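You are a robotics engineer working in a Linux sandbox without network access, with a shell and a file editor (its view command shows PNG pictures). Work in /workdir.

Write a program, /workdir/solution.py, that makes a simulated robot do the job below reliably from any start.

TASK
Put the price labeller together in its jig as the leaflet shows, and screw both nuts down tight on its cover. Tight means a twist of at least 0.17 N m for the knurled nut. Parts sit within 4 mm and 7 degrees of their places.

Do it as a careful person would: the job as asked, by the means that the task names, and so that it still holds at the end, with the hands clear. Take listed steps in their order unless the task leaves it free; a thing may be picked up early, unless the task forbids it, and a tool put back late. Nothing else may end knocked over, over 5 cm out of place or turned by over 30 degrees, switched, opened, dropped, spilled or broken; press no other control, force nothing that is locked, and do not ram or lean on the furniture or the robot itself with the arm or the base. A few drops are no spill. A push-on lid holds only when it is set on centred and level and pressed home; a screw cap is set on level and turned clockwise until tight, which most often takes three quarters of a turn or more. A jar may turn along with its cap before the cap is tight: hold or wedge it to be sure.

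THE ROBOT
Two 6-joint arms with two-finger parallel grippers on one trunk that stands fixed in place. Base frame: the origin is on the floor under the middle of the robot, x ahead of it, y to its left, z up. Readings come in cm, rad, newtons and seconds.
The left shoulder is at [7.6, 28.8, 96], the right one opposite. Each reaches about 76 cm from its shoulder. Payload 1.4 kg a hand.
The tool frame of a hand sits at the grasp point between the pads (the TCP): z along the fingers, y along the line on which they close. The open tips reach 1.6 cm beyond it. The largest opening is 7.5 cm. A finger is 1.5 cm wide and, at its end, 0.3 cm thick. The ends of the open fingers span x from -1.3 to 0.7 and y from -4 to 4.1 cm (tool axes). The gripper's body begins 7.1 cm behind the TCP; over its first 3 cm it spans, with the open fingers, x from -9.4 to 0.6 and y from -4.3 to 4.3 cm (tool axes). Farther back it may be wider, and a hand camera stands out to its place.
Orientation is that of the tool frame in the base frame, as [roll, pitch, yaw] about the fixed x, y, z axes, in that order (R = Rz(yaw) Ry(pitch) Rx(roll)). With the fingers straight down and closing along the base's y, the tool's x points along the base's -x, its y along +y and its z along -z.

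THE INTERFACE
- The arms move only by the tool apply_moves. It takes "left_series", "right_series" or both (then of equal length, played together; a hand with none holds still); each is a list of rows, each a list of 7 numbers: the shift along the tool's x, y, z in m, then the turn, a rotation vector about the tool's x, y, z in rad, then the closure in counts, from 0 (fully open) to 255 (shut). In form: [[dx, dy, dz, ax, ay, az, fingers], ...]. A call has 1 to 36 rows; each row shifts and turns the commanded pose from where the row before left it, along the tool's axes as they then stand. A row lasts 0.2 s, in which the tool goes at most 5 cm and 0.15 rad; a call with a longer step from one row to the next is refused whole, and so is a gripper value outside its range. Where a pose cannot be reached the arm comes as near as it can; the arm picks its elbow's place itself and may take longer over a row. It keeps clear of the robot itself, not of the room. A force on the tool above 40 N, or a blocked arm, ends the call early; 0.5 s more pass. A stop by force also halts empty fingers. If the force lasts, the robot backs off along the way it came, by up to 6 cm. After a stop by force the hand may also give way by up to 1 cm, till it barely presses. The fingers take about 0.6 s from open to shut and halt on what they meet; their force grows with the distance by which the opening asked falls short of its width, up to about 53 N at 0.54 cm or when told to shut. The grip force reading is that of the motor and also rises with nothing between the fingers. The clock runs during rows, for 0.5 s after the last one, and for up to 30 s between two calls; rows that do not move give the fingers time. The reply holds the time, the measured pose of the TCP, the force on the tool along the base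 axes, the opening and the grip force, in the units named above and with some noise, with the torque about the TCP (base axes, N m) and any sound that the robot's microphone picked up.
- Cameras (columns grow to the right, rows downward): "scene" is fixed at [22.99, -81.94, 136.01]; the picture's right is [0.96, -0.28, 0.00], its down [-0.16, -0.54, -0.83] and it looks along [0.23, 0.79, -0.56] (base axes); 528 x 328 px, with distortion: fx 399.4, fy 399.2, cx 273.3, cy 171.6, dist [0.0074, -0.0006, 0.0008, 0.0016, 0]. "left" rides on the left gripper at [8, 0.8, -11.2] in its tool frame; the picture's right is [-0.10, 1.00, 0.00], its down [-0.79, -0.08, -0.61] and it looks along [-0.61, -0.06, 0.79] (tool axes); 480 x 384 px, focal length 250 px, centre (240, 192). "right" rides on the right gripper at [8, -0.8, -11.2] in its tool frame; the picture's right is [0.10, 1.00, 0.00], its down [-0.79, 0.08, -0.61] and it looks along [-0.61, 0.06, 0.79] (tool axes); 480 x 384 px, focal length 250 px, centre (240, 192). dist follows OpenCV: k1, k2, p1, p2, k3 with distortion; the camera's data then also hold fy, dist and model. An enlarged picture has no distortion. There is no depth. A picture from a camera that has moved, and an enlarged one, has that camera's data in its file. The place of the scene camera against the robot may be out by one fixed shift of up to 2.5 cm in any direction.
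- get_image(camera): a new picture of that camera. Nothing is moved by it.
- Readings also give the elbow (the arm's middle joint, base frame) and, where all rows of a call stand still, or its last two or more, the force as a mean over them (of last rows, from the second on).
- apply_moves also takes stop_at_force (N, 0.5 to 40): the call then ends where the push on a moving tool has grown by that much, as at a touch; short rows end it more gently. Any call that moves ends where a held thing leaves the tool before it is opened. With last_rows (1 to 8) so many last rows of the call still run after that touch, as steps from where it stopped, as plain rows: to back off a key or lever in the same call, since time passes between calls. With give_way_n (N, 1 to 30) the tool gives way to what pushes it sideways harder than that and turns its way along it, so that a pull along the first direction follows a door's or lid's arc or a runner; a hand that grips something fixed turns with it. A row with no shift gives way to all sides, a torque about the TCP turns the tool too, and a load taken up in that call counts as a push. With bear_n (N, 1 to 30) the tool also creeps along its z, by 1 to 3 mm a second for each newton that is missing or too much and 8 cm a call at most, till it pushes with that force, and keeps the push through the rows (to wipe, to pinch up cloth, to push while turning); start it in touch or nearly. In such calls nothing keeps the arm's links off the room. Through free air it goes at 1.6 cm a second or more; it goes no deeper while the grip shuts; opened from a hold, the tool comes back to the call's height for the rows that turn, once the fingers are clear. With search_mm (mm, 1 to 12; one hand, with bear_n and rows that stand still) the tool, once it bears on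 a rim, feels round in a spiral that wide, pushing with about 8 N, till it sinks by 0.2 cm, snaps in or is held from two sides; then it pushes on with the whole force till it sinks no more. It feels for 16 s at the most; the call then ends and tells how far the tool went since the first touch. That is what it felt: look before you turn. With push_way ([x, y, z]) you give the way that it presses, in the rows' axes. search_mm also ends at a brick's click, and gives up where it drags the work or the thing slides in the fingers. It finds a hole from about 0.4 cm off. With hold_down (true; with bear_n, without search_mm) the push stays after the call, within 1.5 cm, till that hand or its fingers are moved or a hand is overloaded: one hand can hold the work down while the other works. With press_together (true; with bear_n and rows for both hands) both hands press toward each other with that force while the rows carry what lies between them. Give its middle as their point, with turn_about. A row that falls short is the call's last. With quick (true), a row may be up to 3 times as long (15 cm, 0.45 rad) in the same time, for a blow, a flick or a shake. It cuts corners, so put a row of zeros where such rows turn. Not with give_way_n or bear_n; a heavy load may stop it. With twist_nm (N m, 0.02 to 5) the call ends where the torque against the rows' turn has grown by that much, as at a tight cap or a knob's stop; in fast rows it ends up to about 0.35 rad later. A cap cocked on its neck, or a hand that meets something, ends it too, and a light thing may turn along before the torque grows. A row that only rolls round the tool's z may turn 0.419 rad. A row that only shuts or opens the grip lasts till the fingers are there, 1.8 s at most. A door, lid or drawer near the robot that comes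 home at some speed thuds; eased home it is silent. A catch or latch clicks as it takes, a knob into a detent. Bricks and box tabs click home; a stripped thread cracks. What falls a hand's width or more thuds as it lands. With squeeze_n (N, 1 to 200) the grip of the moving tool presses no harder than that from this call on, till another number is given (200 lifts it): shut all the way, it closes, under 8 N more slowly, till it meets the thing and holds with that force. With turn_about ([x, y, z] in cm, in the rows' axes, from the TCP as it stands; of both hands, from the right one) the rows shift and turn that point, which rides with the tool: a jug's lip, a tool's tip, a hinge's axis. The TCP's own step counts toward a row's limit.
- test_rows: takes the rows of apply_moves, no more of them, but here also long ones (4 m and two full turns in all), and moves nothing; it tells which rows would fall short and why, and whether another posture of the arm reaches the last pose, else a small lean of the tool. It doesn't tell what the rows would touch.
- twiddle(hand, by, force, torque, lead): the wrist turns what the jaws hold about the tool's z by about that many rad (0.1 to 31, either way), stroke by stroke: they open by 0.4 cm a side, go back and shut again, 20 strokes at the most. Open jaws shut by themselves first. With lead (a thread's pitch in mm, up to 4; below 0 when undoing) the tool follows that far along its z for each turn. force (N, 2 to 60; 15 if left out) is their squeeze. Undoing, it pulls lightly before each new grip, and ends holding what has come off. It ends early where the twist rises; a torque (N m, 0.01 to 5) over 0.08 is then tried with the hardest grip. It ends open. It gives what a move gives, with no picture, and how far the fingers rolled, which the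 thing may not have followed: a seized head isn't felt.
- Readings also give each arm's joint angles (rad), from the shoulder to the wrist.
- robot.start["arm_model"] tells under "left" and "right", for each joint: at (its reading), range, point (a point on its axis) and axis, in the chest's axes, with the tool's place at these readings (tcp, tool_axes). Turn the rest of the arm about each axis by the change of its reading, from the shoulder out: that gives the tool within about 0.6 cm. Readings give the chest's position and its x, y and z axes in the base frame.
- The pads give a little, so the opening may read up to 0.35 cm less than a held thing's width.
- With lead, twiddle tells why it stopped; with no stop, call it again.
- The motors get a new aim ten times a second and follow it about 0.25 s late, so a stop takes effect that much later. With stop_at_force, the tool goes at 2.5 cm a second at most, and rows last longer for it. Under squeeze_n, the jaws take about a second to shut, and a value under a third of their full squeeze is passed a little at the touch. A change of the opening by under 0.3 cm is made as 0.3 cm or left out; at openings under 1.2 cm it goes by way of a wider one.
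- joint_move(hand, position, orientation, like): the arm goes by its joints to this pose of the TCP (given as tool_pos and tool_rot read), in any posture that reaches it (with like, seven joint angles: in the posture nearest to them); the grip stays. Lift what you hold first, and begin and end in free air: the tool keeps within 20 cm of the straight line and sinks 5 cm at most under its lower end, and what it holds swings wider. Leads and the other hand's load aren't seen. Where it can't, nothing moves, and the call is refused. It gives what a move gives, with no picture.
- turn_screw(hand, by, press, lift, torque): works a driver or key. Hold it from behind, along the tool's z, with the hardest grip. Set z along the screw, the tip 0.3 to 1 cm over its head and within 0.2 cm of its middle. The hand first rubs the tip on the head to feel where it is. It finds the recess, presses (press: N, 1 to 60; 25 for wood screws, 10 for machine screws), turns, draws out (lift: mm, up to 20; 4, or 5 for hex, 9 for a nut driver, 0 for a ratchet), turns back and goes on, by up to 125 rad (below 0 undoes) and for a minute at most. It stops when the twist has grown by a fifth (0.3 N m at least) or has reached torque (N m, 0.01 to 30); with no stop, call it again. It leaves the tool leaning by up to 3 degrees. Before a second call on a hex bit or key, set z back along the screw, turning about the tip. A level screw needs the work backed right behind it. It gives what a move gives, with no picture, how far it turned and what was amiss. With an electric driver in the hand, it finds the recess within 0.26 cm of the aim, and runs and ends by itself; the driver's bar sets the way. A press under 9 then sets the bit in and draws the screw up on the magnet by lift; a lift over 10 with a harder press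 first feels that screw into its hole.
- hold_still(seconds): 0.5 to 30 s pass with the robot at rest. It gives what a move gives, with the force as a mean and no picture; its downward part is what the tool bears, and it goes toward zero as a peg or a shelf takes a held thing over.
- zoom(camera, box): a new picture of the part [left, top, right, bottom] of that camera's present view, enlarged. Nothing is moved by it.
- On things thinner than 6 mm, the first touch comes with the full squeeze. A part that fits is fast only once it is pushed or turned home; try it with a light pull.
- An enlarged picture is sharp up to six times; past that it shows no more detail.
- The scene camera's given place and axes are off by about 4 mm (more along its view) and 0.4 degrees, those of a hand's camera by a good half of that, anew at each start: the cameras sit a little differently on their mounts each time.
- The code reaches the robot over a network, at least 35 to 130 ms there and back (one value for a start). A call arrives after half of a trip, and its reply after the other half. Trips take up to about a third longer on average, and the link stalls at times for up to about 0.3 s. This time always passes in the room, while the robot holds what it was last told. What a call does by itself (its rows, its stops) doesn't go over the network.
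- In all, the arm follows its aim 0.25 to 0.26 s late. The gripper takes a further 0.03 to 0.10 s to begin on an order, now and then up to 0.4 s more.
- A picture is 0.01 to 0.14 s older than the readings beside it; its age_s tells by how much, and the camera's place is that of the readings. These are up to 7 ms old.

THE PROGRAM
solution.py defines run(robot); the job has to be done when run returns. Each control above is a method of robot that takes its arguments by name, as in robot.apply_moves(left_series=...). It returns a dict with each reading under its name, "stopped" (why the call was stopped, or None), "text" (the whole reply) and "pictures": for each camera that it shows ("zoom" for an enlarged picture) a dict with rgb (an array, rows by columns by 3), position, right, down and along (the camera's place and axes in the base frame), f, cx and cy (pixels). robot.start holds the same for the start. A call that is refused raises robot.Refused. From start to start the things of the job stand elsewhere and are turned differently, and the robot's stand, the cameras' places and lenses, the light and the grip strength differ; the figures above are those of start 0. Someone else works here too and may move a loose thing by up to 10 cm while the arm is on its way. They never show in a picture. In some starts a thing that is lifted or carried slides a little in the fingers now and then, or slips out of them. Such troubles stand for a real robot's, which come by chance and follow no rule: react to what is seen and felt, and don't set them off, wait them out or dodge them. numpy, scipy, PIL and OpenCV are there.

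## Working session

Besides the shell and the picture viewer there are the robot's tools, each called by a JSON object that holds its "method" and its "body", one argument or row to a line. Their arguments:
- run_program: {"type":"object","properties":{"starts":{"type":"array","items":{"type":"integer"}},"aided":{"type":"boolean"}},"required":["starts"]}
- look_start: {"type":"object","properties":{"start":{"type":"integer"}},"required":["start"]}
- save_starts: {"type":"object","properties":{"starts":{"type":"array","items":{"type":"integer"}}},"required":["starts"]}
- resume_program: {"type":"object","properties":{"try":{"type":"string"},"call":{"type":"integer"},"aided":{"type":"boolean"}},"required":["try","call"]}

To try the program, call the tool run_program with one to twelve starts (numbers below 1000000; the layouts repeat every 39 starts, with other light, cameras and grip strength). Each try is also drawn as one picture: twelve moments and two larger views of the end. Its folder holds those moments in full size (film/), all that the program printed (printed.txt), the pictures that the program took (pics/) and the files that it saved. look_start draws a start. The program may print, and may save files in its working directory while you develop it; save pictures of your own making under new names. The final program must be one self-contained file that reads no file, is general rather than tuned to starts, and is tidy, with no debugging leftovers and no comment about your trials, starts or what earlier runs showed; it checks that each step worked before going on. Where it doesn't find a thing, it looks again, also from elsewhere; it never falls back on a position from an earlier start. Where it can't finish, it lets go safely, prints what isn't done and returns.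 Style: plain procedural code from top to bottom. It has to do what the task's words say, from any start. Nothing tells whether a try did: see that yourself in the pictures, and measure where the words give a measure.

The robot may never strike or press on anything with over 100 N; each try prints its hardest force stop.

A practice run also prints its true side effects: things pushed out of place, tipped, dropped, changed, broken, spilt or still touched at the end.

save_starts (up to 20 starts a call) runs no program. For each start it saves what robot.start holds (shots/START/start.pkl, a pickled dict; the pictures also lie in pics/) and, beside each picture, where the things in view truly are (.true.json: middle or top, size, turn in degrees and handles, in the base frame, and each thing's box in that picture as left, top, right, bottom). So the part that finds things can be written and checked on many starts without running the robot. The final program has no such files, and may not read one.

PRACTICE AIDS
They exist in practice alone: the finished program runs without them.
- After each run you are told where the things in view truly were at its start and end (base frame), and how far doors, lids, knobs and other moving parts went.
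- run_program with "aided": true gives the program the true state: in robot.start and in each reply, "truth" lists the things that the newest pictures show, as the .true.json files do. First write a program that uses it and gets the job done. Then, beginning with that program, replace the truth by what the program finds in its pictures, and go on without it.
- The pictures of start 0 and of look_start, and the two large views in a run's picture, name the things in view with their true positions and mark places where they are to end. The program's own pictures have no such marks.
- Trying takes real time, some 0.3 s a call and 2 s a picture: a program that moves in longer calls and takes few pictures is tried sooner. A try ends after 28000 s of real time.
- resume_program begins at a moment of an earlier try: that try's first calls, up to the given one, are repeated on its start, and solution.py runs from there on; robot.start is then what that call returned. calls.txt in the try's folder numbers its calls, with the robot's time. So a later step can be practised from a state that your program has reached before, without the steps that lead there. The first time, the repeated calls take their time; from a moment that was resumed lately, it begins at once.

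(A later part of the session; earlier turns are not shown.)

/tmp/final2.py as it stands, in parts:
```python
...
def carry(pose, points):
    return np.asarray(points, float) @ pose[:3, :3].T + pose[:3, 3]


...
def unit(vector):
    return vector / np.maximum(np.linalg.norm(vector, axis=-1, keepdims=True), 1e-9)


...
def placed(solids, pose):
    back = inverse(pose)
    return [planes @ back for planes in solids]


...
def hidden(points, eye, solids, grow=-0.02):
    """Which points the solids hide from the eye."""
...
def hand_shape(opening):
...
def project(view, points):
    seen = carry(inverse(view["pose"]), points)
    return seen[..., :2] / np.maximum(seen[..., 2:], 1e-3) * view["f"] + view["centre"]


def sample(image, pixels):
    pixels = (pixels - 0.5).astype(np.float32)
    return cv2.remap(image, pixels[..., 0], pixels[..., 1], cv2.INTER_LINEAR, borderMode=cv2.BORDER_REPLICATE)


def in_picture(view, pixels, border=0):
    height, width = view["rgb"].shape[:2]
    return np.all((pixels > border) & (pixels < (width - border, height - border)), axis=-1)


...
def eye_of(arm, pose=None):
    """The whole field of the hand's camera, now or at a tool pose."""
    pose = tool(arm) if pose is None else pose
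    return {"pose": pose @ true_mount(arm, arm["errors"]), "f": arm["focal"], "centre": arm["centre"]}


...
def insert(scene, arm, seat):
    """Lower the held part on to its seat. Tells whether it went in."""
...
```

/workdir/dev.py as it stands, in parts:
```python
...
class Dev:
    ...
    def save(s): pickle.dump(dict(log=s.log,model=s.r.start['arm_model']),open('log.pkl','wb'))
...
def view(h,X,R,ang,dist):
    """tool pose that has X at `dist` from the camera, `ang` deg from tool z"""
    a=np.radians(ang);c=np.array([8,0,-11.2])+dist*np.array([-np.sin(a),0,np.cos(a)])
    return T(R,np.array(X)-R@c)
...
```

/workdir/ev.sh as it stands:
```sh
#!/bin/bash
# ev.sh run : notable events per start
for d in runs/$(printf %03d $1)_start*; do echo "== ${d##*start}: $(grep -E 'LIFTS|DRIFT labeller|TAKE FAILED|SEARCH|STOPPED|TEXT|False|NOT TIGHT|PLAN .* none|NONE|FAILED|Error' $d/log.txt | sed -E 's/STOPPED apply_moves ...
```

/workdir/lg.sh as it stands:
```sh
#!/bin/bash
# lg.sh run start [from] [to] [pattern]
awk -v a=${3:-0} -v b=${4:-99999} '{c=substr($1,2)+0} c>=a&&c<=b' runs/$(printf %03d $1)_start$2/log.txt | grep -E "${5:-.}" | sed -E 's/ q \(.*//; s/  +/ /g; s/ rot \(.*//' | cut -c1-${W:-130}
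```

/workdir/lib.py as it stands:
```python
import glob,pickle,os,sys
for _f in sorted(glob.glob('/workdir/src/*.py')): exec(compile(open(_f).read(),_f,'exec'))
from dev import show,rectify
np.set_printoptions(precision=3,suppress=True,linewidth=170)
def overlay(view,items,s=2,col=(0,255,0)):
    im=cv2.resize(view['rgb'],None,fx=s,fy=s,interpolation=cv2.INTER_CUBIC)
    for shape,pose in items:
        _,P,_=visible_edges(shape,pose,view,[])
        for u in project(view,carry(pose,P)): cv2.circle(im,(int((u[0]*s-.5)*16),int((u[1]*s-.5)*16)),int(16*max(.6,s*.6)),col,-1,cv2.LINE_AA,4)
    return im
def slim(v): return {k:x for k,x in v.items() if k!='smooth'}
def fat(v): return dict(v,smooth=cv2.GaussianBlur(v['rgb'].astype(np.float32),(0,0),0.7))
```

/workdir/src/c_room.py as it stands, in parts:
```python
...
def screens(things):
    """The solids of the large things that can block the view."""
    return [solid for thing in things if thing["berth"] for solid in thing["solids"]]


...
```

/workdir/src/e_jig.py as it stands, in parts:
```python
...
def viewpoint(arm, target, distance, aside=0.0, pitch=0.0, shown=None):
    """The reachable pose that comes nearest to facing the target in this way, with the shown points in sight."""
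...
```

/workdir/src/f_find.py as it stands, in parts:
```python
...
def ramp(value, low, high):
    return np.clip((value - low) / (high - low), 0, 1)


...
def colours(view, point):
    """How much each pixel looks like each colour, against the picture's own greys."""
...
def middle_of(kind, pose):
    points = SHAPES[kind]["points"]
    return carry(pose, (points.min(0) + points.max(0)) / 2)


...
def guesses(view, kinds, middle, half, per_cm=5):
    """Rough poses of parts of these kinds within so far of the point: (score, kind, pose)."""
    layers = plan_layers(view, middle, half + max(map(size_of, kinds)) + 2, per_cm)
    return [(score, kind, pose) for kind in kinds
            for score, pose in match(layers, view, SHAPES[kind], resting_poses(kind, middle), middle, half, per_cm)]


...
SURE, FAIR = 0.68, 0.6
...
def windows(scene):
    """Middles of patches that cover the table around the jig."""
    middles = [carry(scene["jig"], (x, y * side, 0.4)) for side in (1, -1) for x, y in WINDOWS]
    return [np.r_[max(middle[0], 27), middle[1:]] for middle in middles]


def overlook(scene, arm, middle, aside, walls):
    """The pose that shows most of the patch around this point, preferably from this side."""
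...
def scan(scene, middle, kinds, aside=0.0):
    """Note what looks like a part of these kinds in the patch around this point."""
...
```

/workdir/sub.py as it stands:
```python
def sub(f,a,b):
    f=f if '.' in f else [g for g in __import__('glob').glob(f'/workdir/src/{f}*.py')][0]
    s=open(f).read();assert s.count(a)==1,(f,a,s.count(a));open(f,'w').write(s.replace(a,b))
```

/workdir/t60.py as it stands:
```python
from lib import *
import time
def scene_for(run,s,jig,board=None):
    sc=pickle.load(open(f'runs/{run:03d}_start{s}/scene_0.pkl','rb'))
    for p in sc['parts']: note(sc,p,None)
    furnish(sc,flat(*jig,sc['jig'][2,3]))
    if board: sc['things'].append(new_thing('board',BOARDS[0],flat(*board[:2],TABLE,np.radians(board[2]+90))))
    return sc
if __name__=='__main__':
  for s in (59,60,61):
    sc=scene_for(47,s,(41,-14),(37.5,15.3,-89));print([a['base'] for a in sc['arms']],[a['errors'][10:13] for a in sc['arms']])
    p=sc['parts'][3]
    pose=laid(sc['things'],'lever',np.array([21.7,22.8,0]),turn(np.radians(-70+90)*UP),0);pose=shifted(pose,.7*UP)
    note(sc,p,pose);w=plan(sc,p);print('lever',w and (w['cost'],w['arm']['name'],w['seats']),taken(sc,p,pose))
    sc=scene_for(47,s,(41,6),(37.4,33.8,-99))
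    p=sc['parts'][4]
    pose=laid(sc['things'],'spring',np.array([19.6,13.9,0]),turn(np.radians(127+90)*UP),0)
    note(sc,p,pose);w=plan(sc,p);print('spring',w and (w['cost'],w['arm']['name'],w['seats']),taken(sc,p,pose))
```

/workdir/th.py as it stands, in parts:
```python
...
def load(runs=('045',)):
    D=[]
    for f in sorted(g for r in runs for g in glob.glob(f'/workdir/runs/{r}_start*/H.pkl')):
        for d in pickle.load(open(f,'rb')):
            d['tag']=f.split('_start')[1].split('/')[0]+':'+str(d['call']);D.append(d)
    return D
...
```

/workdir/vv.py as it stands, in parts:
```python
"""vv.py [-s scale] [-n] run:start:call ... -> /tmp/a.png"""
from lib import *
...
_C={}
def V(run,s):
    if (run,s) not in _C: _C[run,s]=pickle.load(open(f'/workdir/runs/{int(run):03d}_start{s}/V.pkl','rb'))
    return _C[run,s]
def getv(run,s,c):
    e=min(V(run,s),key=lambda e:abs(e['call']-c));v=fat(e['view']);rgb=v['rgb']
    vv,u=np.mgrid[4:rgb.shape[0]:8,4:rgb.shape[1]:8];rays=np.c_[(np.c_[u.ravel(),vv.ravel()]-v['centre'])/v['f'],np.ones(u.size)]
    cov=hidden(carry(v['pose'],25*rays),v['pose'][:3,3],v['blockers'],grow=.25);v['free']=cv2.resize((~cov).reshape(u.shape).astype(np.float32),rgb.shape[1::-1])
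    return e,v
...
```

{"method": "run_program", "body": {
  "starts": [34,73,112,36,75,114],
  "aided": true
}}

```text
start 34: the program ran to its end; ended at 1612 s after 827 calls; force stops 0; side effects: none; picture: runs/050_start34/film.png
truly, at the start (base frame, cm): label roll middle [64.1, 14.6, 75.1], turned -98.0 degrees; feed wheel middle [45.6, 6.1, 75.8], turned 81.0 degrees; ink roller middle [28.6, 6.8, 75.8], turned -45.0 degrees; print head middle [38.8, 13.3, 75.9], turned -30.0 degrees; return spring middle [31.0, 25.1, 75.4], turned 102.0 degrees; squeeze lever middle [21.7, 22.8, 75.6], turned -70.0 degrees; labeller cover middle [35.6, -44.0, 76.1], turned 155.0 degrees; knurled nut middle [22.8, -17.0, 74.6], turned 57.0 degrees; knurled nut middle [51.6, -7.4, 74.6], turned 74.0 degrees; labeller case middle [41.2, -13.9, 77.3], turned -90.0 degrees; labeller jig middle [41.0, -14.0, 75.2], turned -90.0 degrees; labeller parts board middle [37.5, 15.3, 75.2], turned -89.0 degrees; cover board middle [37.6, -43.5, 74.8], turned -89.0 degrees; labeller leaflet middle [67.0, -18.1, 87.3], turned -82.0 degrees
truly, at the end (base frame, cm): label roll middle [42.6, -12.2, 76.8], turned -117.0 degrees; feed wheel middle [38.4, -8.6, 76.7], turned 89.0 degrees; print head middle [42.3, -6.2, 76.8], turned -90.0 degrees; squeeze lever middle [37.4, -18.7, 76.7], turned -90.0 degrees; labeller cover middle [41.2, -14.0, 78.4], turned -90.0 degrees; knurled nut middle [22.8, -17.0, 74.6], turned 57.0 degrees; knurled nut middle [44.5, -3.3, 79.0], turned 76.0 degrees; cover board middle [37.6, -43.5, 74.8], turned -89.0 degrees; bleach ticket middle [43.6, 47.2, 77.1], turned -90.0 degrees; ticket board middle [46.0, 52.0,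 75.0], turned -90.0 degrees; cistern block box middle [51.0, -63.5, 78.1], turned -86.0 degrees; labeller parts board middle [37.5, 15.3, 75.2], turned -89.0 degrees; labeller jig middle [41.0, -14.0, 75.2], turned -90.0 degrees; labeller case middle [41.2, -13.9, 77.3], turned -90.0 degrees; small bathroom cleaner bottle middle [64.4, 40.2, 82.9], turned -84.0 degrees; delivery tray middle [60.5, 49.0, 75.1], turned -90.0 degrees
truly, parts that move: yellow display tray left inner wall turns from 90 (shut) to 0 (open) degrees: 0 at the start, 0 to 0 on the way, 0 at the end
Not done: 1 of the two nuts could not be screwed down tight.
VERDICT head 1 roller 1 wheel 1 lever 1 spring 1 roll 1 cover 1 nut 132!! nut 0 827

start 73: the program ran to its end; ended at 1977 s after 993 calls; force stops 0; side effects: none; picture: runs/050_start73/film.png
truly, at the start (base frame, cm): label roll middle [64.1, 14.6, 75.1], turned -98.0 degrees; feed wheel middle [45.6, 6.1, 75.8], turned 81.0 degrees; ink roller middle [28.6, 6.8, 75.8], turned -45.0 degrees; print head middle [38.8, 13.3, 75.9], turned -30.0 degrees; return spring middle [31.0, 25.1, 75.4], turned 102.0 degrees; squeeze lever middle [21.7, 22.8, 75.6], turned -70.0 degrees; labeller cover middle [35.6, -44.0, 76.1], turned 155.0 degrees; knurled nut middle [22.8, -17.0, 74.6], turned 57.0 degrees; knurled nut middle [51.6, -7.4, 74.6], turned 74.0 degrees; labeller parts board middle [37.5, 15.3, 75.2], turned -89.0 degrees; labeller case middle [41.2, -13.9, 77.3], turned -90.0 degrees; labeller jig middle [41.0, -14.0, 75.2], turned -90.0 degrees; cover board middle [37.6, -43.5, 74.8], turned -89.0 degrees; labeller leaflet middle [67.0, -18.1, 87.3], turned -82.0 degrees; small toilet cleaner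 bottle middle [56.6, 40.1, 82.9], turned 78.0 degrees
truly, at the end (base frame, cm): label roll middle [42.6, -12.3, 76.8], turned -114.0 degrees; feed wheel middle [38.3, -8.8, 76.7], turned 93.0 degrees; print head middle [42.3, -6.3, 76.8], turned -90.0 degrees; squeeze lever middle [37.3, -18.8, 76.7], turned -91.0 degrees; labeller cover middle [41.2, -13.9, 78.4], turned -90.0 degrees; knurled nut middle [42.6, -24.3, 79.0], turned -18.0 degrees; knurled nut middle [44.5, -3.5, 79.0], turned 71.0 degrees; cover board middle [37.6, -43.5, 74.8], turned -89.0 degrees; ticket board middle [46.0, 52.0, 75.0], turned -90.0 degrees; small floor cleaner bottle middle [56.6, 49.0, 82.9], turned -100.0 degrees; small toilet cleaner bottle middle [56.6, 40.1, 82.9], turned 78.0 degrees; cistern block box middle [51.0, -63.5, 78.1], turned -86.0 degrees; labeller parts board middle [37.6, 15.3, 75.2], turned -89.0 degrees; labeller jig middle [41.0, -14.0, 75.2], turned -90.0 degrees; labeller case middle [41.2, -14.0, 77.3], turned -90.0 degrees; small bathroom cleaner bottle middle [64.4, 40.2, 82.9], turned -84.0 degrees
truly, parts that move: yellow display tray left inner wall turns from 90 (shut) to 0 (open) degrees: 0 at the start, 0 to 0 on the way, 0 at the end; yellow display tray left back ear turns from 90 (shut) to 0 (open) degrees: 0 at the start, 0 to 0 on the way, 0 at the end; yellow display tray left wall top turns from 90 (shut) to 0 (open) degrees: 0 at the start, 0 to 0 on the way, 0 at the end; yellow display tray left front ear turns from 90 (shut) to 0 (open) degrees: 0 at the start, 0 to 0 on the way, 0 at the end
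The labeller is put together and both nuts are tight.
VERDICT head 1 roller 1 wheel 1 lever 2 spring 1 roll 1 cover 1 nut 0 nut 0 993

start 112: the program ran to its end; ended at 1677 s after 883 calls; force stops 0; side effects: none; picture: runs/050_start112/film.png
truly, at the start (base frame, cm): label roll middle [64.1, 14.6, 75.1], turned -98.0 degrees; feed wheel middle [45.6, 6.1, 75.8], turned 81.0 degrees; ink roller middle [28.6, 6.8, 75.8], turned -45.0 degrees; print head middle [38.8, 13.3, 75.9], turned -30.0 degrees; return spring middle [31.0, 25.1, 75.4], turned 102.0 degrees; squeeze lever middle [21.6, 22.8, 75.6], turned -70.0 degrees; labeller cover middle [35.6, -44.0, 76.1], turned 155.0 degrees; knurled nut middle [22.8, -17.0, 74.6], turned 57.0 degrees; knurled nut middle [51.6, -7.4, 74.6], turned 74.0 degrees; labeller parts board middle [37.5, 15.3, 75.2], turned -89.0 degrees; labeller case middle [41.2, -13.9, 77.3], turned -90.0 degrees; labeller jig middle [41.0, -14.0, 75.2], turned -90.0 degrees; cover board middle [37.6, -43.5, 74.8], turned -89.0 degrees; labeller leaflet middle [67.1, -18.1, 87.3], turned -82.0 degrees
truly, at the end (base frame, cm): label roll middle [42.6, -12.2, 76.8], turned -114.0 degrees; feed wheel middle [38.4, -8.7, 76.7], turned 94.0 degrees; print head middle [42.4, -6.3, 76.8], turned -90.0 degrees; squeeze lever middle [37.4, -18.8, 76.7], turned -91.0 degrees; labeller cover middle [41.3, -14.0, 78.4], turned -90.0 degrees; knurled nut middle [22.8, -17.0, 74.6], turned 57.0 degrees; knurled nut middle [44.5, -3.4, 79.0], turned 81.0 degrees; cover board middle [37.6, -43.5, 74.8], turned -89.0 degrees; small bathroom cleaner bottle middle [56.6, 57.8, 82.9], turned 96.0 degrees; cistern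 block box middle [51.0, -63.5, 78.1], turned -86.0 degrees; labeller parts board middle [37.5, 15.3, 75.2], turned -89.0 degrees; labeller jig middle [41.0, -14.0, 75.2], turned -90.0 degrees; labeller case middle [41.2, -14.0, 77.3], turned -90.0 degrees; small bathroom cleaner bottle middle [64.4, 40.2, 82.9], turned -84.0 degrees; small floor cleaner bottle middle [64.4, 49.0, 82.9], turned -78.0 degrees; delivery tray middle [60.5, 49.0, 75.1], turned -90.0 degrees
truly, parts that move: yellow display tray left inner wall turns from 90 (shut) to 0 (open) degrees: 0 at the start, 0 to 0 on the way, 0 at the end; yellow display tray left back ear turns from 90 (shut) to 0 (open) degrees: 0 at the start, 0 to 0 on the way, 0 at the end; yellow display tray left wall top turns from 90 (shut) to 0 (open) degrees: 0 at the start, 0 to 0 on the way, 0 at the end; yellow display tray left front ear turns from 90 (shut) to 0 (open) degrees: 0 at the start, 0 to 0 on the way, 0 at the end
Not done: 1 of the two nuts could not be screwed down tight.
VERDICT head 0 roller 1 wheel 1 lever 1 spring 1 roll 2 cover 1 nut 132!! nut 0 883

start 36: the program ran to its end; ended at 1836 s after 865 calls; force stops 0; side effects: none; picture: runs/050_start36/film.png
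truly, at the start (base frame, cm): label roll middle [28.2, 15.2, 75.1], turned -173.0 degrees; feed wheel middle [33.1, 26.8, 75.8], turned 70.0 degrees; ink roller middle [39.1, 23.5, 75.8], turned -152.0 degrees; print head middle [35.4, 34.3, 75.9], turned -116.0 degrees; return spring middle [19.6, 13.9, 74.6], turned 127.0 degrees; squeeze lever middle [22.7, 41.1, 75.7], turned -19.0 degrees; labeller cover middle [40.4, -28.6, 76.1], turned 10.0 degrees; knurled nut middle [27.6, -2.8, 74.6], turned -173.0 degrees; knurled nut middle [52.3, -10.8, 74.6], turned -21.0 degrees; labeller parts board middle [37.4, 33.8, 75.2], turned -99.0 degrees; labeller case middle [41.2, 6.1, 77.3], turned -90.0 degrees; labeller jig middle [41.0, 6.0, 75.2], turned -90.0 degrees; cover board middle [34.2, -24.7, 74.8], turned -84.0 degrees; labeller leaflet middle [69.7, 9.1, 87.3], turned -80.0 degrees
truly, at the end (base frame, cm): squeeze lever middle [37.4, 1.2, 76.7], turned -90.0 degrees; labeller cover middle [41.3, 6.0, 78.4], turned -90.0 degrees; knurled nut middle [44.5, 16.6, 79.0], turned -140.0 degrees; knurled nut middle [42.6, -4.2, 79.0], turned -10.0 degrees; labeller parts board middle [37.4, 33.8, 75.2], turned -99.0 degrees; cover board middle [34.2, -24.7, 74.8], turned -84.0 degrees; cistern block box middle [51.0, -43.5, 78.1], turned -86.0 degrees; yellow display tray left front ear middle [46.1, -58.9, 74.1], turned to 0.0 degrees (shut 90.0, open 0.0); bleach ticket middle [43.6, 67.2, 77.1], turned -90.0 degrees; yellow display tray left inner wall middle [55.5, -53.1, 74.1], turned to 0.0 degrees (shut 90.0, open 0.0); cistern block box middle [60.0, -43.0, 78.1], turned -96.0 degrees; small toilet cleaner bottle middle [56.6, 60.1, 82.9], turned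 78.0 degrees; yellow display tray left wall top middle [55.5, -56.0, 74.1], turned to 0.0 degrees (shut 90.0, open 0.0); toilet cleaner ticket middle [48.4, 67.2, 77.1], turned -90.0 degrees; yellow display tray left outer wall middle [55.5, -59.0, 74.1], turned to 0.0 degrees (shut 90.0, open 0.0); yellow display tray front wall middle [45.9, -73.0, 74.1], turned to 0.0 degrees (shut 90.0, open 0.0)
truly, parts that move: yellow display tray left front ear turns from 90 (shut) to 0 (open) degrees: 0 at the start, 0 to 0 on the way, 0 at the end; yellow display tray left inner wall turns from 90 (shut) to 0 (open) degrees: 0 at the start, 0 to 0 on the way, 0 at the end; yellow display tray left wall top turns from 90 (shut) to 0 (open) degrees: 0 at the start, 0 to 0 on the way, 0 at the end; yellow display tray left outer wall turns from 90 (shut) to 0 (open) degrees: 0 at the start, 0 to 0 on the way, 0 at the end; yellow display tray front wall turns from 90 (shut) to 0 (open) degrees: 0 at the start, 0 to 0 on the way, 0 at the end
The labeller is put together and both nuts are tight.
VERDICT head 1 roller 1 wheel 1 lever 1 spring 1 roll 1 cover 1 nut 0 nut 0 865

start 75: the program ran to its end; ended at 1732 s after 832 calls; force stops 0; side effects: none; picture: runs/050_start75/film.png
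truly, at the start (base frame, cm): label roll middle [28.2, 15.2, 75.1], turned -173.0 degrees; feed wheel middle [33.1, 26.8, 75.8], turned 70.0 degrees; ink roller middle [39.1, 23.5, 75.8], turned -152.0 degrees; print head middle [35.4, 34.3, 75.9], turned -116.0 degrees; return spring middle [19.6, 13.9, 74.6], turned 127.0 degrees; squeeze lever middle [22.7, 41.1, 75.7], turned -19.0 degrees; labeller cover middle [40.4, -28.6, 76.1], turned 10.0 degrees; knurled nut middle [27.6, -2.8, 74.6], turned -173.0 degrees; knurled nut middle [52.3, -10.8, 74.6], turned -21.0 degrees; labeller case middle [41.2, 6.1, 77.3], turned -90.0 degrees; labeller jig middle [41.0, 6.0, 75.2], turned -90.0 degrees; labeller parts board middle [37.4, 33.8, 75.2], turned -99.0 degrees; cover board middle [34.2, -24.7, 74.8], turned -84.0 degrees
truly, at the end (base frame, cm): squeeze lever middle [37.5, 1.2, 76.7], turned -90.0 degrees; labeller cover middle [41.2, 6.0, 78.4], turned -89.0 degrees; knurled nut middle [44.5, 16.6, 79.0], turned -140.0 degrees; knurled nut middle [42.6, -4.2, 79.0], turned 3.0 degrees; labeller parts board middle [37.4, 33.8, 75.2], turned -99.0 degrees; cover board middle [34.2, -24.7, 74.8], turned -84.0 degrees; cistern block box middle [51.0, -43.5, 78.1], turned -86.0 degrees; yellow display tray left front ear middle [46.1, -58.9, 74.1], turned to 0.0 degrees (shut 90.0, open 0.0); small toilet cleaner bottle middle [56.6, 60.1, 82.9], turned 78.0 degrees; toilet cleaner ticket middle [48.4, 67.2, 77.1], turned -90.0 degrees; yellow display tray left inner wall middle [55.5, -53.1, 74.1], turned to 0.0 degrees (shut 90.0, open 0.0); cistern block box middle [60.0, -43.0, 78.1], turned -96.0 degrees; yellow display tray left wall top middle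 [55.5, -56.0, 74.1], turned to 0.0 degrees (shut 90.0, open 0.0); yellow display tray left outer wall middle [55.5, -59.0, 74.1], turned to 0.0 degrees (shut 90.0, open 0.0); ticket board middle [46.0, 72.0, 75.0], turned -90.0 degrees; small floor cleaner bottle middle [56.6, 69.0, 82.9], turned -100.0 degrees
truly, parts that move: yellow display tray left front ear turns from 90 (shut) to 0 (open) degrees: 0 at the start, 0 to 0 on the way, 0 at the end; yellow display tray left inner wall turns from 90 (shut) to 0 (open) degrees: 0 at the start, 0 to 0 on the way, 0 at the end; yellow display tray left wall top turns from 90 (shut) to 0 (open) degrees: 0 at the start, 0 to 0 on the way, 0 at the end; yellow display tray left outer wall turns from 90 (shut) to 0 (open) degrees: 0 at the start, 0 to 0 on the way, 0 at the end
The labeller is put together and both nuts are tight.
VERDICT head 1 roller 1 wheel 1 lever 0 spring 1 roll 1 cover 0 nut 0 nut 0 832

start 114: the program ran to its end; ended at 1729 s after 823 calls; force stops 0; side effects: none; picture: runs/050_start114/film.png
truly, at the start (base frame, cm): label roll middle [28.2, 15.2, 75.1], turned -173.0 degrees; feed wheel middle [33.1, 26.8, 75.8], turned 70.0 degrees; ink roller middle [39.1, 23.5, 75.8], turned -152.0 degrees; print head middle [35.4, 34.3, 75.9], turned -116.0 degrees; return spring middle [19.6, 13.9, 74.6], turned 127.0 degrees; squeeze lever middle [22.7, 41.1, 75.7], turned -19.0 degrees; labeller cover middle [40.4, -28.6, 76.1], turned 10.0 degrees; knurled nut middle [27.6, -2.8, 74.6], turned -173.0 degrees; knurled nut middle [52.3, -10.8, 74.6], turned -21.0 degrees; labeller parts board middle [37.4, 33.8, 75.2], turned -99.0 degrees; labeller case middle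 [41.2, 6.1, 77.3], turned -90.0 degrees; labeller jig middle [41.0, 6.0, 75.2], turned -90.0 degrees; cover board middle [34.2, -24.7, 74.8], turned -84.0 degrees; labeller leaflet middle [69.7, 9.1, 87.3], turned -80.0 degrees
truly, at the end (base frame, cm): squeeze lever middle [37.4, 1.2, 76.7], turned -89.0 degrees; labeller cover middle [41.1, 6.0, 78.4], turned -90.0 degrees; knurled nut middle [44.5, 16.6, 79.0], turned -141.0 degrees; knurled nut middle [42.6, -4.2, 79.0], turned -16.0 degrees; labeller parts board middle [37.4, 33.8, 75.2], turned -99.0 degrees; cover board middle [34.2, -24.7, 74.8], turned -84.0 degrees; cistern block box middle [51.0, -43.5, 78.1], turned -86.0 degrees; yellow display tray left front ear middle [46.1, -58.9, 74.1], turned to 0.0 degrees (shut 90.0, open 0.0); yellow display tray left inner wall middle [55.5, -53.1, 74.1], turned to 0.0 degrees (shut 90.0, open 0.0); cistern block box middle [60.0, -43.0, 78.1], turned -96.0 degrees; yellow display tray left outer wall middle [55.5, -59.0, 74.1], turned to 0.0 degrees (shut 90.0, open 0.0); yellow display tray front wall middle [45.9, -73.0, 74.1], turned to 0.0 degrees (shut 90.0, open 0.0); ticket board middle [46.0, 72.0, 75.0], turned -90.0 degrees
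truly, parts that move: yellow display tray left inner wall turns from 90 (shut) to 0 (open) degrees: 0 at the start, 0 to 0 on the way, 0 at the end; yellow display tray left outer wall turns from 90 (shut) to 0 (open) degrees: 0 at the start, 0 to 0 on the way, 0 at the end; yellow display tray left front ear turns from 90 (shut) to 0 (open) degrees: 0 at the start, 0 to 0 on the way, 0 at the end; yellow display tray left wall top turns from 90 (shut) to 0 (open) degrees: 0 at the start, 0 to 0 on the way, 0 at the end; yellow display tray left back ear turns from 90 (shut) to 0 (open) degrees: 0 at the start, 0 to 0 on the way, 0 at the end; yellow display tray front wall turns from 90 (shut) to 0 (open) degrees: 0 at the start, 0 to 0 on the way, 0 at the end
The labeller is put together and both nuts are tight.
VERDICT head 1 roller 1 wheel 1 lever 1 spring 1 roll 1 cover 1 nut 0 nut 0 823
```

```bash
cd /workdir && cp /tmp/final2.py solution.py; ./ev.sh 50; for s in 34 73 112; do echo == $s; ./lg.sh 50 $s 0 9999 'SURVEY|PLAN lever|pick lever|DONE lever|FAILED|sight lever' | head -16; done;  for s in 36 75 114; do echo == $s; ./lg.sh 50 $s 0 9999 'SURVEY|PLAN spring|identify spring|pick spring|DONE spring|FAILED' | head -12; done
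```

```text
== 112: [283] sight lever 0.15 NONE;[285] sight lever 0.25 NONE;[287] sight lever 0.33 NONE;[287] TAKE FAILED lever;[287] pick lever False;[881] SEARCH nut False;[881] FAILED nut t=1672;[881] NOT TIGHT [([22.8, -17.0, 74.6], 57.0, 0), (;
== 114: [453] STOP the held thing left th;[453] pick cover False;[469] SEARCH cover True;[716] DRIFT labeller cover [ 41.2 6.2 78.4 -90. ] ;
== 34: [825] SEARCH nut False;[825] FAILED nut t=1607;[825] NOT TIGHT [([22.8, -17.0, 74.6], 57.0, 0), (;
== 36: [173] STOP the held thing left th;[187] SEARCH head True;[412] STOP the held thing left th;[430] SEARCH roll True;
== 73: [267] sight lever 0.41 NONE;[269] sight lever 0.28 NONE;[271] sight lever 0.32 NONE;[271] TAKE FAILED lever;[271] pick lever False;[342] insert False;[358] sight lever 0.25 NONE;[360] sight lever 0.37 NONE;[450] sight roll 0.02 NONE;[452] sight roll 0.02 NONE;[454] sight roll 0.01 NONE;[454] TAKE FAILED roll;
== 75: 
== 34
[165] SURVEY ['nut unfound']
[263] PLAN lever left cost 2.1 pitch -22 open 2.3 via (-12.0,28.0,1.9) y20 T0
[268] sight lever 0.59 (-0.4,-1.0,-0.1) deg(0.1,0.4,-1.1)
[273] pick lever True w 1.24/1.10
[274] sight lever 0.73 (-0.0,-0.1,1.1) deg(0.1,0.3,0.0)
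[285] PLAN lever right cost 0.4 pitch 14 open 2.3 seat
[290] sight lever 0.83 (-1.6,-0.1,0.4) deg(0.8,0.7,0.4)
[297] pick lever True w 1.24/1.10
[298] sight lever 0.78 (-0.5,-0.1,-1.1) deg(0.0,-0.6,0.2)
[301] sight lever 0.72 (-0.1,-0.7,-0.4) deg(0.1,0.4,-0.3)
[304] sight lever 0.66 (-1.0,-0.1,-0.9) deg(0.1,-2.0,0.1)
[307] sight lever 0.67 (0.2,0.0,-0.2) deg(0.1,-1.0,0.0)
[323] DONE lever (0.4,0.0,-0.3) t=548
[421] DONE lever (-0.0,0.2,-0.6) t=740
[825] FAILED nut t=1607
== 73
[165] SURVEY []
[263] PLAN lever right cost 2.8 pitch 52 open 2.3 seat
[267] sight lever 0.41 NONE
[269] sight lever 0.28 NONE
[271] sight lever 0.32 NONE
[271] TAKE FAILED lever w 2.30/1.10
[271] pick lever False w 2.30/1.10
[277] PLAN lever right cost 2.6 pitch 41 open 3.1 seat
[282] sight lever 0.66 (-3.2,-0.1,0.8) deg(0.3,1.3,0.6)
[289] pick lever True w 1.25/1.10
[290] sight lever 0.85 (-2.1,-1.1,-2.9) deg(-0.9,3.6,0.4)
[293] sight lever 0.85 (0.6,-0.1,-0.9) deg(-0.8,0.2,0.1)
[296] sight lever 0.86 (0.2,-0.1,-0.4) deg(-0.4,-0.0,0.3)
[299] sight lever 0.88 (0.0,0.0,0.0) deg(-0.1,0.0,0.2)
[308] sight lever 0.91 (-0.0,-0.0,0.0) deg(-0.1,-0.2,0.2)
[311] sight lever 0.82 (-0.1,-0.0,0.0) deg(0.0,-0.0,-0.0)
== 112
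[161] SURVEY ['nut unfound']
[257] PLAN lever left cost 2.2 pitch -23 open 2.3 via (-12.0,28.0,1.9) y20 T0
[262] sight lever 0.61 (-0.1,-0.1,-1.2) deg(0.6,0.5,-0.8)
[266] pick lever True w 1.25/1.10
[267] sight lever 0.77 (0.1,-0.1,-0.5) deg(-0.0,-1.3,-0.1)
[278] PLAN lever right cost 0.4 pitch 14 open 2.3 seat
[283] sight lever 0.15 NONE
[285] sight lever 0.25 NONE
[287] sight lever 0.33 NONE
[287] TAKE FAILED lever w 2.30/1.10
[287] pick lever False w 2.30/1.10
[292] PLAN lever right cost 4.0 pitch 35 open 2.3 seat
[297] sight lever 0.81 (-0.5,-1.9,1.6) deg(-0.5,0.8,0.7)
[301] pick lever True w 1.20/1.10
[302] sight lever 0.73 (0.8,-0.8,-0.7) deg(0.2,0.2,-0.3)
[305] sight lever 0.89 (0.6,-0.3,-1.3) deg(0.6,0.3,-0.4)
== 36
[163] identify spring 0.83 (-21.5,7.9,0.5) y37 T2
[163] SURVEY []
[336] PLAN spring left cost 4.9 pitch -21 open 1.9 via (-12.0,-0.0,0.7) y20 T0
[346] pick spring True w 1.12/1.20
[358] identify spring 0.82 (-12.4,-0.1,0.7) y-160 T0
[358] PLAN spring left cost 1.4 pitch 14 open 2.4 seat
[366] pick spring True w 1.10/1.20
[401] identify spring 0.84 (1.6,-5.7,3.3) y-0 T0
[401] DONE spring (0.5,-1.8,0.2) t=722
[493] identify spring 0.80 (1.7,-5.5,3.0) y1 T1
[493] DONE spring (0.9,0.4,-2.6) t=896
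== 75
[169] identify spring 0.89 (-21.5,8.0,0.7) y37 T1
[169] SURVEY []
[314] PLAN spring left cost 4.8 pitch -21 open 1.9 via (-2.0,34.0,1.5) y-80 T0
[326] pick spring True w 1.11/1.20
[338] identify spring 0.84 (-1.9,34.1,1.7) y-81 T0
[338] PLAN spring left cost 1.3 pitch 14 open 2.4 seat
[346] pick spring True w 1.12/1.20
[369] identify spring 0.87 (1.6,-5.7,3.2) y0 T1
[369] DONE spring (0.4,-2.0,-0.2) t=647
[433] identify spring 0.87 (1.6,-5.7,3.1) y1 T2
[433] DONE spring (0.2,-2.5,-1.2) t=764
== 114
[163] identify spring 0.83 (-21.4,8.0,0.6) y37 T2
[163] SURVEY []
[313] PLAN spring left cost 4.9 pitch -21 open 1.9 via (-12.0,0.0,0.7) y20 T0
[323] pick spring True w 1.13/1.20
[335] identify spring 0.81 (-12.3,-0.3,0.8) y21 T0
[335] PLAN spring left cost 1.4 pitch 14 open 2.4 seat
[344] pick spring True w 1.09/1.20
[379] identify spring 0.84 (1.6,-5.8,3.4) y0 T1
[379] DONE spring (-0.2,-2.8,1.1) t=661
[445] identify spring 0.83 (1.6,-5.6,3.2) y-0 T0
[445] DONE spring (-0.3,-1.4,-0.7) t=780
```

```bash
cd /workdir && export OMP_NUM_THREADS=1 OPENBLAS_NUM_THREADS=1
for s in 34 112 73; do echo == $s;  ./lg.sh 50 $s 0 9999 'identify nut' | cut -c1-60 | head -12; done; cat > t61.py <<'E'
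from vv import *
run,s=int(sys.argv[1]),int(sys.argv[2]);lo,hi=int(sys.argv[6]),int(sys.argv[7])
sc=pickle.load(open(f'runs/{run:03d}_start{s}/scene_0.pkl','rb'));P=carry(sc['jig'],[float(x) for x in sys.argv[3:6]])
sh=sc['things'][0]['solids'];ims=[]
for e in V(run,s):
    if not lo<=e['call']<=hi: continue
    v=e['view'];u=project(v,P[None])[0];eye=v['pose'][:3,3]
    if in_picture(v,u[None])[0] and (P-eye)@v['pose'][:3,2]>0:
        d=np.linalg.norm(P-eye);h=hidden(P[None],eye,sh)[0],hidden(P[None],eye,v['blockers'])[0]
        print(e['call'],e['hand'],eye.round(0),f"d{d:.0f} px/cm {v['f']/d:.1f}",int(h[0]),int(h[1]),u.round(0))
        k=int(4*v['f']/d);im=cv2.resize(cv2.getRectSubPix(v['rgb'],(2*k,2*k),tuple(map(float,u))),(160,160),interpolation=cv2.INTER_CUBIC);cv2.putText(im,str(e['call']),(3,14),0,.5,(255,255,0),1);ims.append(im)
n=6;ims+=[ims[0]*0]*(-len(ims)%n)
Image.fromarray(np.vstack([np.hstack(ims[i:i+n]) for i in range(0,len(ims),n)])).save('/tmp/a.png')
E
python t61.py 50 34 -18.2 -3 .6 78 170
```

```text
== 34
[148] identify nut 0.98 (10.7,6.7,0.3) y-35 T1
[153] identify nut 0.95 (10.5,6.5,0.5) y-30 T1
[490] identify nut 0.97 (3.4,10.5,5.5) y-152 T0
[656] identify nut 0.97 (3.5,10.7,4.9) y-86 T0
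== 112
[148] identify nut 1.00 (10.7,6.6,0.3) y-116 T0
[526] identify nut 0.97 (3.8,10.5,5.3) y-119 T1
[718] identify nut 0.99 (3.6,10.6,4.9) y-21 T1
== 73
[148] identify nut 0.99 (-18.2,-3.0,0.7) y27 T0
[152] identify nut 1.00 (10.6,6.5,0.6) y144 T0
[597] identify nut 0.95 (1.6,-10.2,5.5) y-80 T1
[744] identify nut 0.97 (1.6,-10.3,5.0) y-55 T0
[836] identify nut 0.98 (3.6,10.5,5.5) y-108 T0
[983] identify nut 0.99 (3.6,10.5,4.9) y127 T0
88 left [ 23.  13. 109.] d45 px/cm 10.0 0 0 [ 33. 356.]
89 left [ 23.  13. 109.] d45 px/cm 5.5 0 0 [129. 197.]
92 left [ 26.  10. 107.] d43 px/cm 5.9 0 0 [ 1. 40.]
95 right [ 25. -17. 108.] d34 px/cm 14.0 0 0 [302.  28.]
96 right [ 25. -17. 108.] d34 px/cm 7.5 0 0 [262.  15.]
120 right [ 22. -35. 109.] d38 px/cm 6.5 0 0 [388.  28.]
125 right [ 23. -19. 109.] d34 px/cm 13.9 0 0 [244. 104.]
126 right [ 23. -19. 109.] d34 px/cm 7.3 0 0 [253.  55.]
```

View /tmp/a.png

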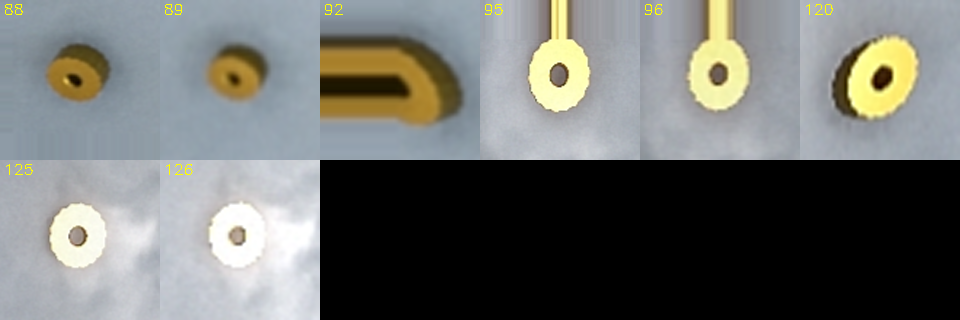

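```bash
cd /workdir && export OMP_NUM_THREADS=1 OPENBLAS_NUM_THREADS=1; python t61.py 50 112 -18.2 -3 .6 78 170 | grep right; cp /tmp/a.png /tmp/b.png; python t61.py 50 34 -18.2 -3 .6 657 830; cp /tmp/a.png /tmp/c.png; python t61.py 50 112 -18.2 -3 .6 720 890;  python - <<'E'
from PIL import Image
import numpy as np
a=[np.array(Image.open(f'/tmp/{n}.png')) for n in 'bca'];Image.fromarray(np.vstack(a)).save('/tmp/a.png')
E
grep -n "yellow" src/*.py; sed -n '/^def nut_shape/,/^def /p' src/b_shapes.py
```

```text
95 right [ 25. -17. 109.] d35 px/cm 13.8 0 0 [300.  29.]
96 right [ 25. -17. 109.] d35 px/cm 7.5 0 0 [265.  16.]
120 right [ 23. -35. 109.] d39 px/cm 6.4 0 0 [382.  25.]
123 right [ 33. -39. 109.] d42 px/cm 6.0 0 0 [406.  98.]
125 right [ 22. -22. 109.] d35 px/cm 13.2 0 0 [281. 120.]
126 right [ 22. -22. 109.] d35 px/cm 7.2 0 0 [266.  66.]
666 right [ 25. -16. 108.] d34 px/cm 14.0 0 0 [303.  23.]
668 right [ 23. -19. 109.] d34 px/cm 14.0 0 0 [246. 102.]
683 left [ 23.  13. 109.] d46 px/cm 9.9 0 0 [ 38. 359.]
722 right [ 26. -17. 108.] d34 px/cm 14.8 0 0 [326.  34.]
724 right [ 26. -22. 109.] d35 px/cm 13.5 0 0 [331. 157.]
742 right [ 23. -37. 109.] d40 px/cm 11.6 0 0 [468. 221.]
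778 right [ 22. -14. 108.] d34 px/cm 13.4 0 0 [184.  28.]
780 right [ 23. -18. 109.] d34 px/cm 14.8 0 0 [256. 102.]
728 right [ 25. -16. 109.] d35 px/cm 13.9 0 0 [300.  25.]
730 right [ 21. -22. 109.] d35 px/cm 13.1 0 0 [281. 122.]
782 right [ 26. -17. 109.] d35 px/cm 14.6 0 0 [325.  35.]
784 right [ 26. -22. 110.] d35 px/cm 13.4 0 0 [330. 157.]
800 right [ 23. -37. 110.] d40 px/cm 11.5 0 0 [465. 225.]
836 right [ 20. -12. 109.] d35 px/cm 13.8 0 0 [118.  69.]
838 right [ 23. -18. 110.] d35 px/cm 14.7 0 0 [256. 105.]
src/b_shapes.py:210:          "label roll": roll_shape(), "cover": cover_shape(), "nut": ring_shape(1.175, 1.193, 0.389, "yellow", 0.06)}
src/f_find.py:33:            "yellow": ramp(cool, -0.4, -0.6) * ramp(warm, 0.55, 0.42),
```

View /tmp/a.png

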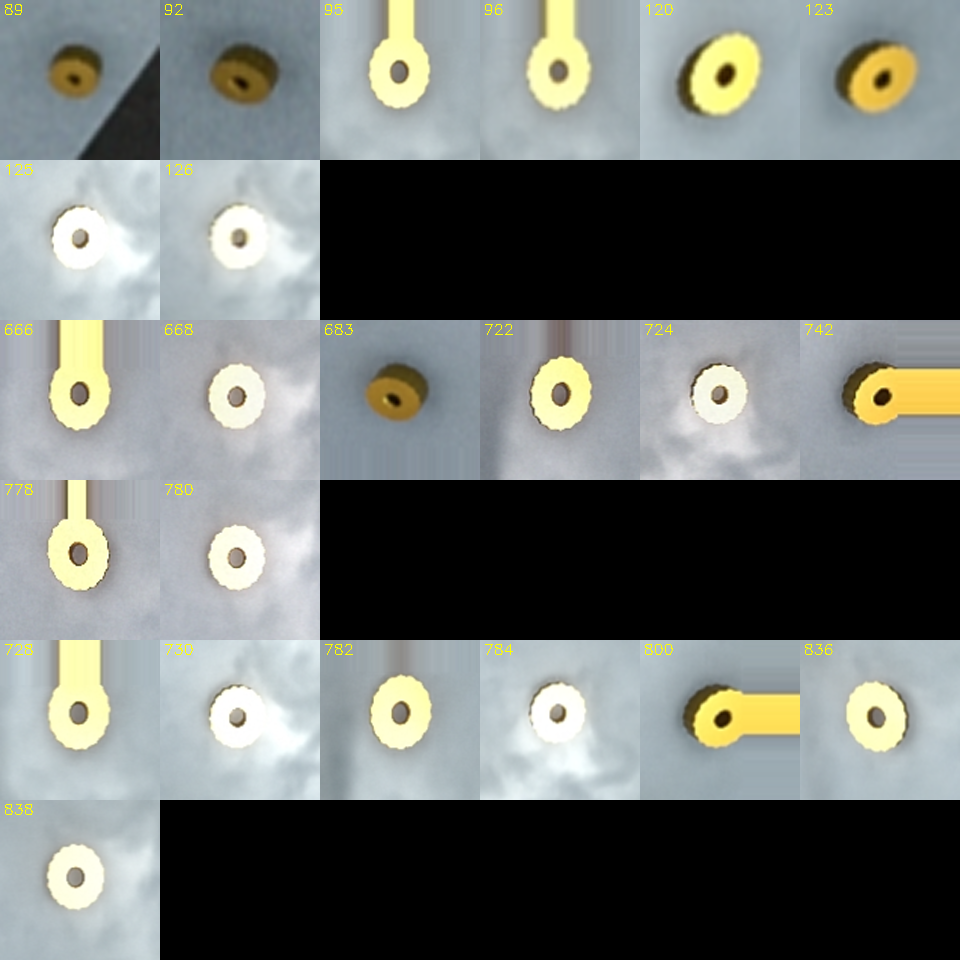

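```bash
cd /workdir && export OMP_NUM_THREADS=1 OPENBLAS_NUM_THREADS=1; cat > /tmp/ed.py <<'E'
import sys; sys.path.insert(0,'/workdir')
from sub import sub
sub('f_find','''            "coil": coil * neutral, "plain": 1 - coil}''','''            "coil": coil * neutral, "plain": 1 - coil, "glare": ramp(view["smooth"][..., :2].min(2), 220, 238)}''')
sub('f_find','''        maps.update({name: sample(image, pixels) for name, image in colours(view, middle).items()})
''','''        maps.update({name: sample(image, pixels) for name, image in colours(view, middle).items()})
        # Brass looks white where it mirrors the light.
        maps["yellow"] = np.maximum(maps["yellow"], 0.8 * maps["glare"])
''')
sub('f_find','''def overlook(scene, arm, middle, aside, walls):''','''def overlook(scene, arm, middle, aside, pitch, walls):''')
sub('f_find','''        pose = viewpoint(arm, middle, 35, aside + more, -0.15)''','''        pose = viewpoint(arm, middle, 35, aside + more, pitch)''')
sub('f_find','''def scan(scene, middle, kinds, aside=0.0):''','''def scan(scene, middle, kinds, aside=0.0, pitch=-0.15):''')
sub('f_find','''overlook(scene, arm, middle, aside, walls)
''','''overlook(scene, arm, middle, aside, pitch, walls)
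''')
sub('f_find','''    for aside, least in ((0.0, SURE), (0.6, FAIR), (-0.6, FAIR)):''','''    for aside, pitch, least in ((0.0, -0.15, SURE), (0.6, 0.2, SURE), (0.6, -0.15, FAIR), (-0.6, 0.2, FAIR),
                                (-0.6, -0.15, FAIR)):''')
sub('f_find','''            scan(scene, middle, [part["kind"]], aside)''','''            scan(scene, middle, [part["kind"]], aside, pitch)''')
E
python /tmp/ed.py; cat > t66.py <<'E'
import lib
from vv import *
# nut guesses in the survey's scan views, with and without glare
for run,s in [(50,34),(50,112),(50,73),(50,36),(50,75),(47,59),(47,60),(47,61),(47,62),(47,63),(47,64),(47,65),(47,66)][int(sys.argv[1])::2]:
    sc=pickle.load(open(f'runs/{run:03d}_start{s}/scene_0.pkl','rb'));E=V(run,s)
    nuts=np.array([t['centre'] for e in E if e['call']<140 for t in e['truth'] or [] if 'nut' in t['name']]);out=[]
    W=windows(sc);prev=-9
    for e,n in zip(E,E[1:]):
        if not (60<e['call']<135 and n['call']==e['call']+1): continue
        _,v=getv(run,s,e['call'])
        if v['f']<330: continue
        m=min(W,key=lambda w:np.linalg.norm(project(v,w[None])[0]-(240,192)) if (w-v['pose'][:3,3])@v['pose'][:3,2]>0 else 1e9)
        new=max(guesses(v,['nut'],m,12,5),key=lambda g:g[0],default=(0,));v['colours']['glare']=v['colours']['glare']*0
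        old=max(guesses(v,['nut'],m,12,5),key=lambda g:g[0],default=(0,))
        if new[0]>.5:
            d=np.linalg.norm(nuts-middle_of('nut',new[2]),axis=1).min();out.append(f"{'T' if d<2.5 else 'F'}{e['call']}:{old[0]:.2f}>{new[0]:.2f}")
    print(run,s,*out,flush=True);_C.clear() if '_C' in dir() else None
E
python t66.py 0 > /tmp/m1.txt 2>&1 & python t66.py 1 > /tmp/m2.txt 2>&1; wait; cat /tmp/m1.txt /tmp/m2.txt | cut -c1-220
cat > t67.py <<'E'
from t60 import *
for jig in ((41,-14),(41,6),(56,-9),(56,1)):
    sc=scene_for(47,59,jig);walls=screens(sc['things'])
    for aside,pitch in ((0,-.15),(.6,.2),(-.6,.2)):
        out=[]
        for m in windows(sc):
            arm=sc['arms'][int(m[1]<.5*jig[1])];pose=overlook(sc,arm,m,aside,pitch,walls)
            if pose is None: out.append('--');continue
            P=m+np.array([(x,y,0) for x in np.linspace(-8,8,9) for y in np.linspace(-8,8,9)]);v=eye_of(arm,pose);eye=v['pose'][:3,3]
            sh=np.all(np.abs(project(v,P)/v['centre']-1)<.97,1)&~hidden(P,eye,walls+placed(hand_shape(0.)['solids'][:-1],pose),.25)
            out.append(f"{min(9,int(sh.mean()*10))}/{np.degrees(np.arccos(unit(eye-m)[2])):.0f}")
        print(jig,aside,pitch,*out)
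E
python t67.py
```

```text
50 34 T66:1.27>1.27 F70:0.41>0.57 F73:0.00>0.79 F76:0.00>0.67 F79:0.00>0.71 F82:0.00>0.72 F85:0.00>0.76 F88:0.00>0.59 F91:0.58>0.60 T95:0.18>0.93 T98:1.26>1.26 F104:0.76>0.76 T125:0.00>1.01
50 73 T66:1.27>1.27 F91:0.55>0.55 T95:1.27>1.27 T98:1.25>1.25 F104:0.77>0.77 T125:0.71>0.87
50 75 F71:0.66>0.66 F83:0.00>0.51 F86:0.00>0.80 F89:0.00>0.75 F92:0.41>0.86 T99:1.26>1.26 F102:0.69>0.69 T117:1.29>1.29 T120:0.74>1.10 T123:1.30>1.30
47 60 F73:0.89>0.89 F82:0.00>0.53 T95:1.30>1.30 F104:0.78>0.78 T119:0.53>0.57 T125:1.31>1.31
47 62 F71:0.69>0.69 F80:0.00>0.54 F86:0.00>0.63 F89:0.00>0.77 F99:0.57>0.57 F102:0.71>0.71 T111:1.28>1.28 F117:0.00>0.74 T120:1.25>1.25
47 64 F71:0.79>0.79 F83:0.00>0.71 T92:1.28>1.28 F99:0.60>0.60 F102:0.68>0.68 T123:1.30>1.30
47 66 F73:0.77>0.77 F85:0.00>0.68 F88:0.00>0.66 T94:1.28>1.28 T101:1.16>1.16 F104:0.69>0.69 F119:0.00>0.88 T122:1.18>1.18 T125:1.27>1.27
50 112 T66:1.27>1.27 F70:0.45>0.57 F73:0.00>0.62 F76:0.00>0.72 F82:0.00>0.54 F88:0.00>0.59 T95:0.00>0.95 T98:1.26>1.26 F104:0.74>0.74 T125:0.00>0.83
50 36 F71:0.62>0.62 F80:0.00>0.56 F86:0.00>0.79 F89:0.00>0.72 T92:0.68>0.68 T95:0.61>0.61 T99:1.27>1.27 F102:0.71>0.71 T117:1.03>1.03 T120:0.95>1.11 T123:1.29>1.29
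47 59 T66:1.20>1.20 F88:0.00>0.55 F91:0.00>0.70 T95:1.28>1.28 T98:1.25>1.25 F104:0.79>0.79 T125:1.29>1.29
47 61 F85:0.00>0.71 F91:0.00>0.54 F104:0.76>0.76 T122:1.26>1.26
47 63 F82:0.00>0.57 T98:1.23>1.23 T101:1.23>1.23 F104:0.68>0.68 T110:1.19>1.19 T113:1.21>1.21 T122:1.21>1.21
47 65 F70:0.00>0.56 F73:0.71>0.71 F76:0.00>0.54 F79:0.00>0.61 T95:1.27>1.27 F104:0.82>0.82 T119:1.29>1.29 T125:1.30>1.30
(41, -14) 0 -0.15 8/23 8/28 5/40 9/36 9/24 9/16 9/12 9/8 9/20 9/11 8/23 8/23 5/35 8/43 8/27 9/19 9/11 9/11 9/15 9/11
(41, -14) 0.6 0.2 8/31 8/32 5/40 9/40 9/28 9/28 9/16 9/28 9/28 9/27 8/27 8/27 5/39 8/43 9/27 9/27 9/27 9/27 9/27 9/27
(41, -14) -0.6 0.2 8/27 8/32 5/44 9/36 9/28 9/28 9/28 9/28 9/28 9/27 8/27 8/27 5/35 8/43 8/27 9/27 9/27 9/27 9/27 9/27
(41, 6) 0 -0.15 8/28 8/24 5/36 9/36 9/24 9/16 9/12 9/12 9/16 9/12 8/28 8/27 5/35 8/35 9/23 9/15 9/11 9/11 9/15 9/19
(41, 6) 0.6 0.2 8/28 8/28 5/36 9/44 9/32 9/28 9/28 9/16 9/28 9/28 8/36 8/27 5/43 8/35 9/27 9/27 9/27 9/27 9/27 9/27
(41, 6) -0.6 0.2 8/32 8/28 5/40 9/44 9/28 9/28 9/24 9/28 9/28 9/28 8/36 8/27 5/39 8/43 8/27 9/27 9/27 9/27 9/27 9/27
(56, -9) 0 -0.15 8/39 8/40 5/56 9/52 9/36 9/28 9/16 9/12 9/28 9/19 8/39 8/39 5/51 8/55 9/39 9/27 9/19 9/15 9/23 9/19
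(56, -9) 0.6 0.2 8/43 8/44 5/56 9/56 9/40 9/28 9/28 9/28 9/32 9/27 8/43 8/39 5/55 8/55 8/43 9/27 9/27 9/27 9/31 9/27
(56, -9) -0.6 0.2 8/47 8/44 5/64 9/56 9/36 9/32 9/28 9/28 9/32 9/27 8/43 8/39 5/51 8/63 9/43 9/35 9/27 9/27 9/27 9/27
(56, 1) 0 -0.15 8/40 8/36 5/52 9/52 9/40 9/28 9/16 9/16 9/28 9/20 8/43 8/39 5/51 8/51 9/39 9/27 9/15 9/15 9/27 9/23
(56, 1) 0.6 0.2 8/52 8/44 5/52 9/64 9/44 9/28 9/28 9/28 9/28 9/28 8/51 8/43 5/63 8/51 9/35 9/31 9/27 9/27 9/31 9/27
(56, 1) -0.6 0.2 8/52 8/40 5/64 9/60 9/44 9/32 9/28 9/28 9/32 9/28 8/51 8/43 5/51 8/63 9/43 9/27 9/27 9/27 9/27 9/27
```

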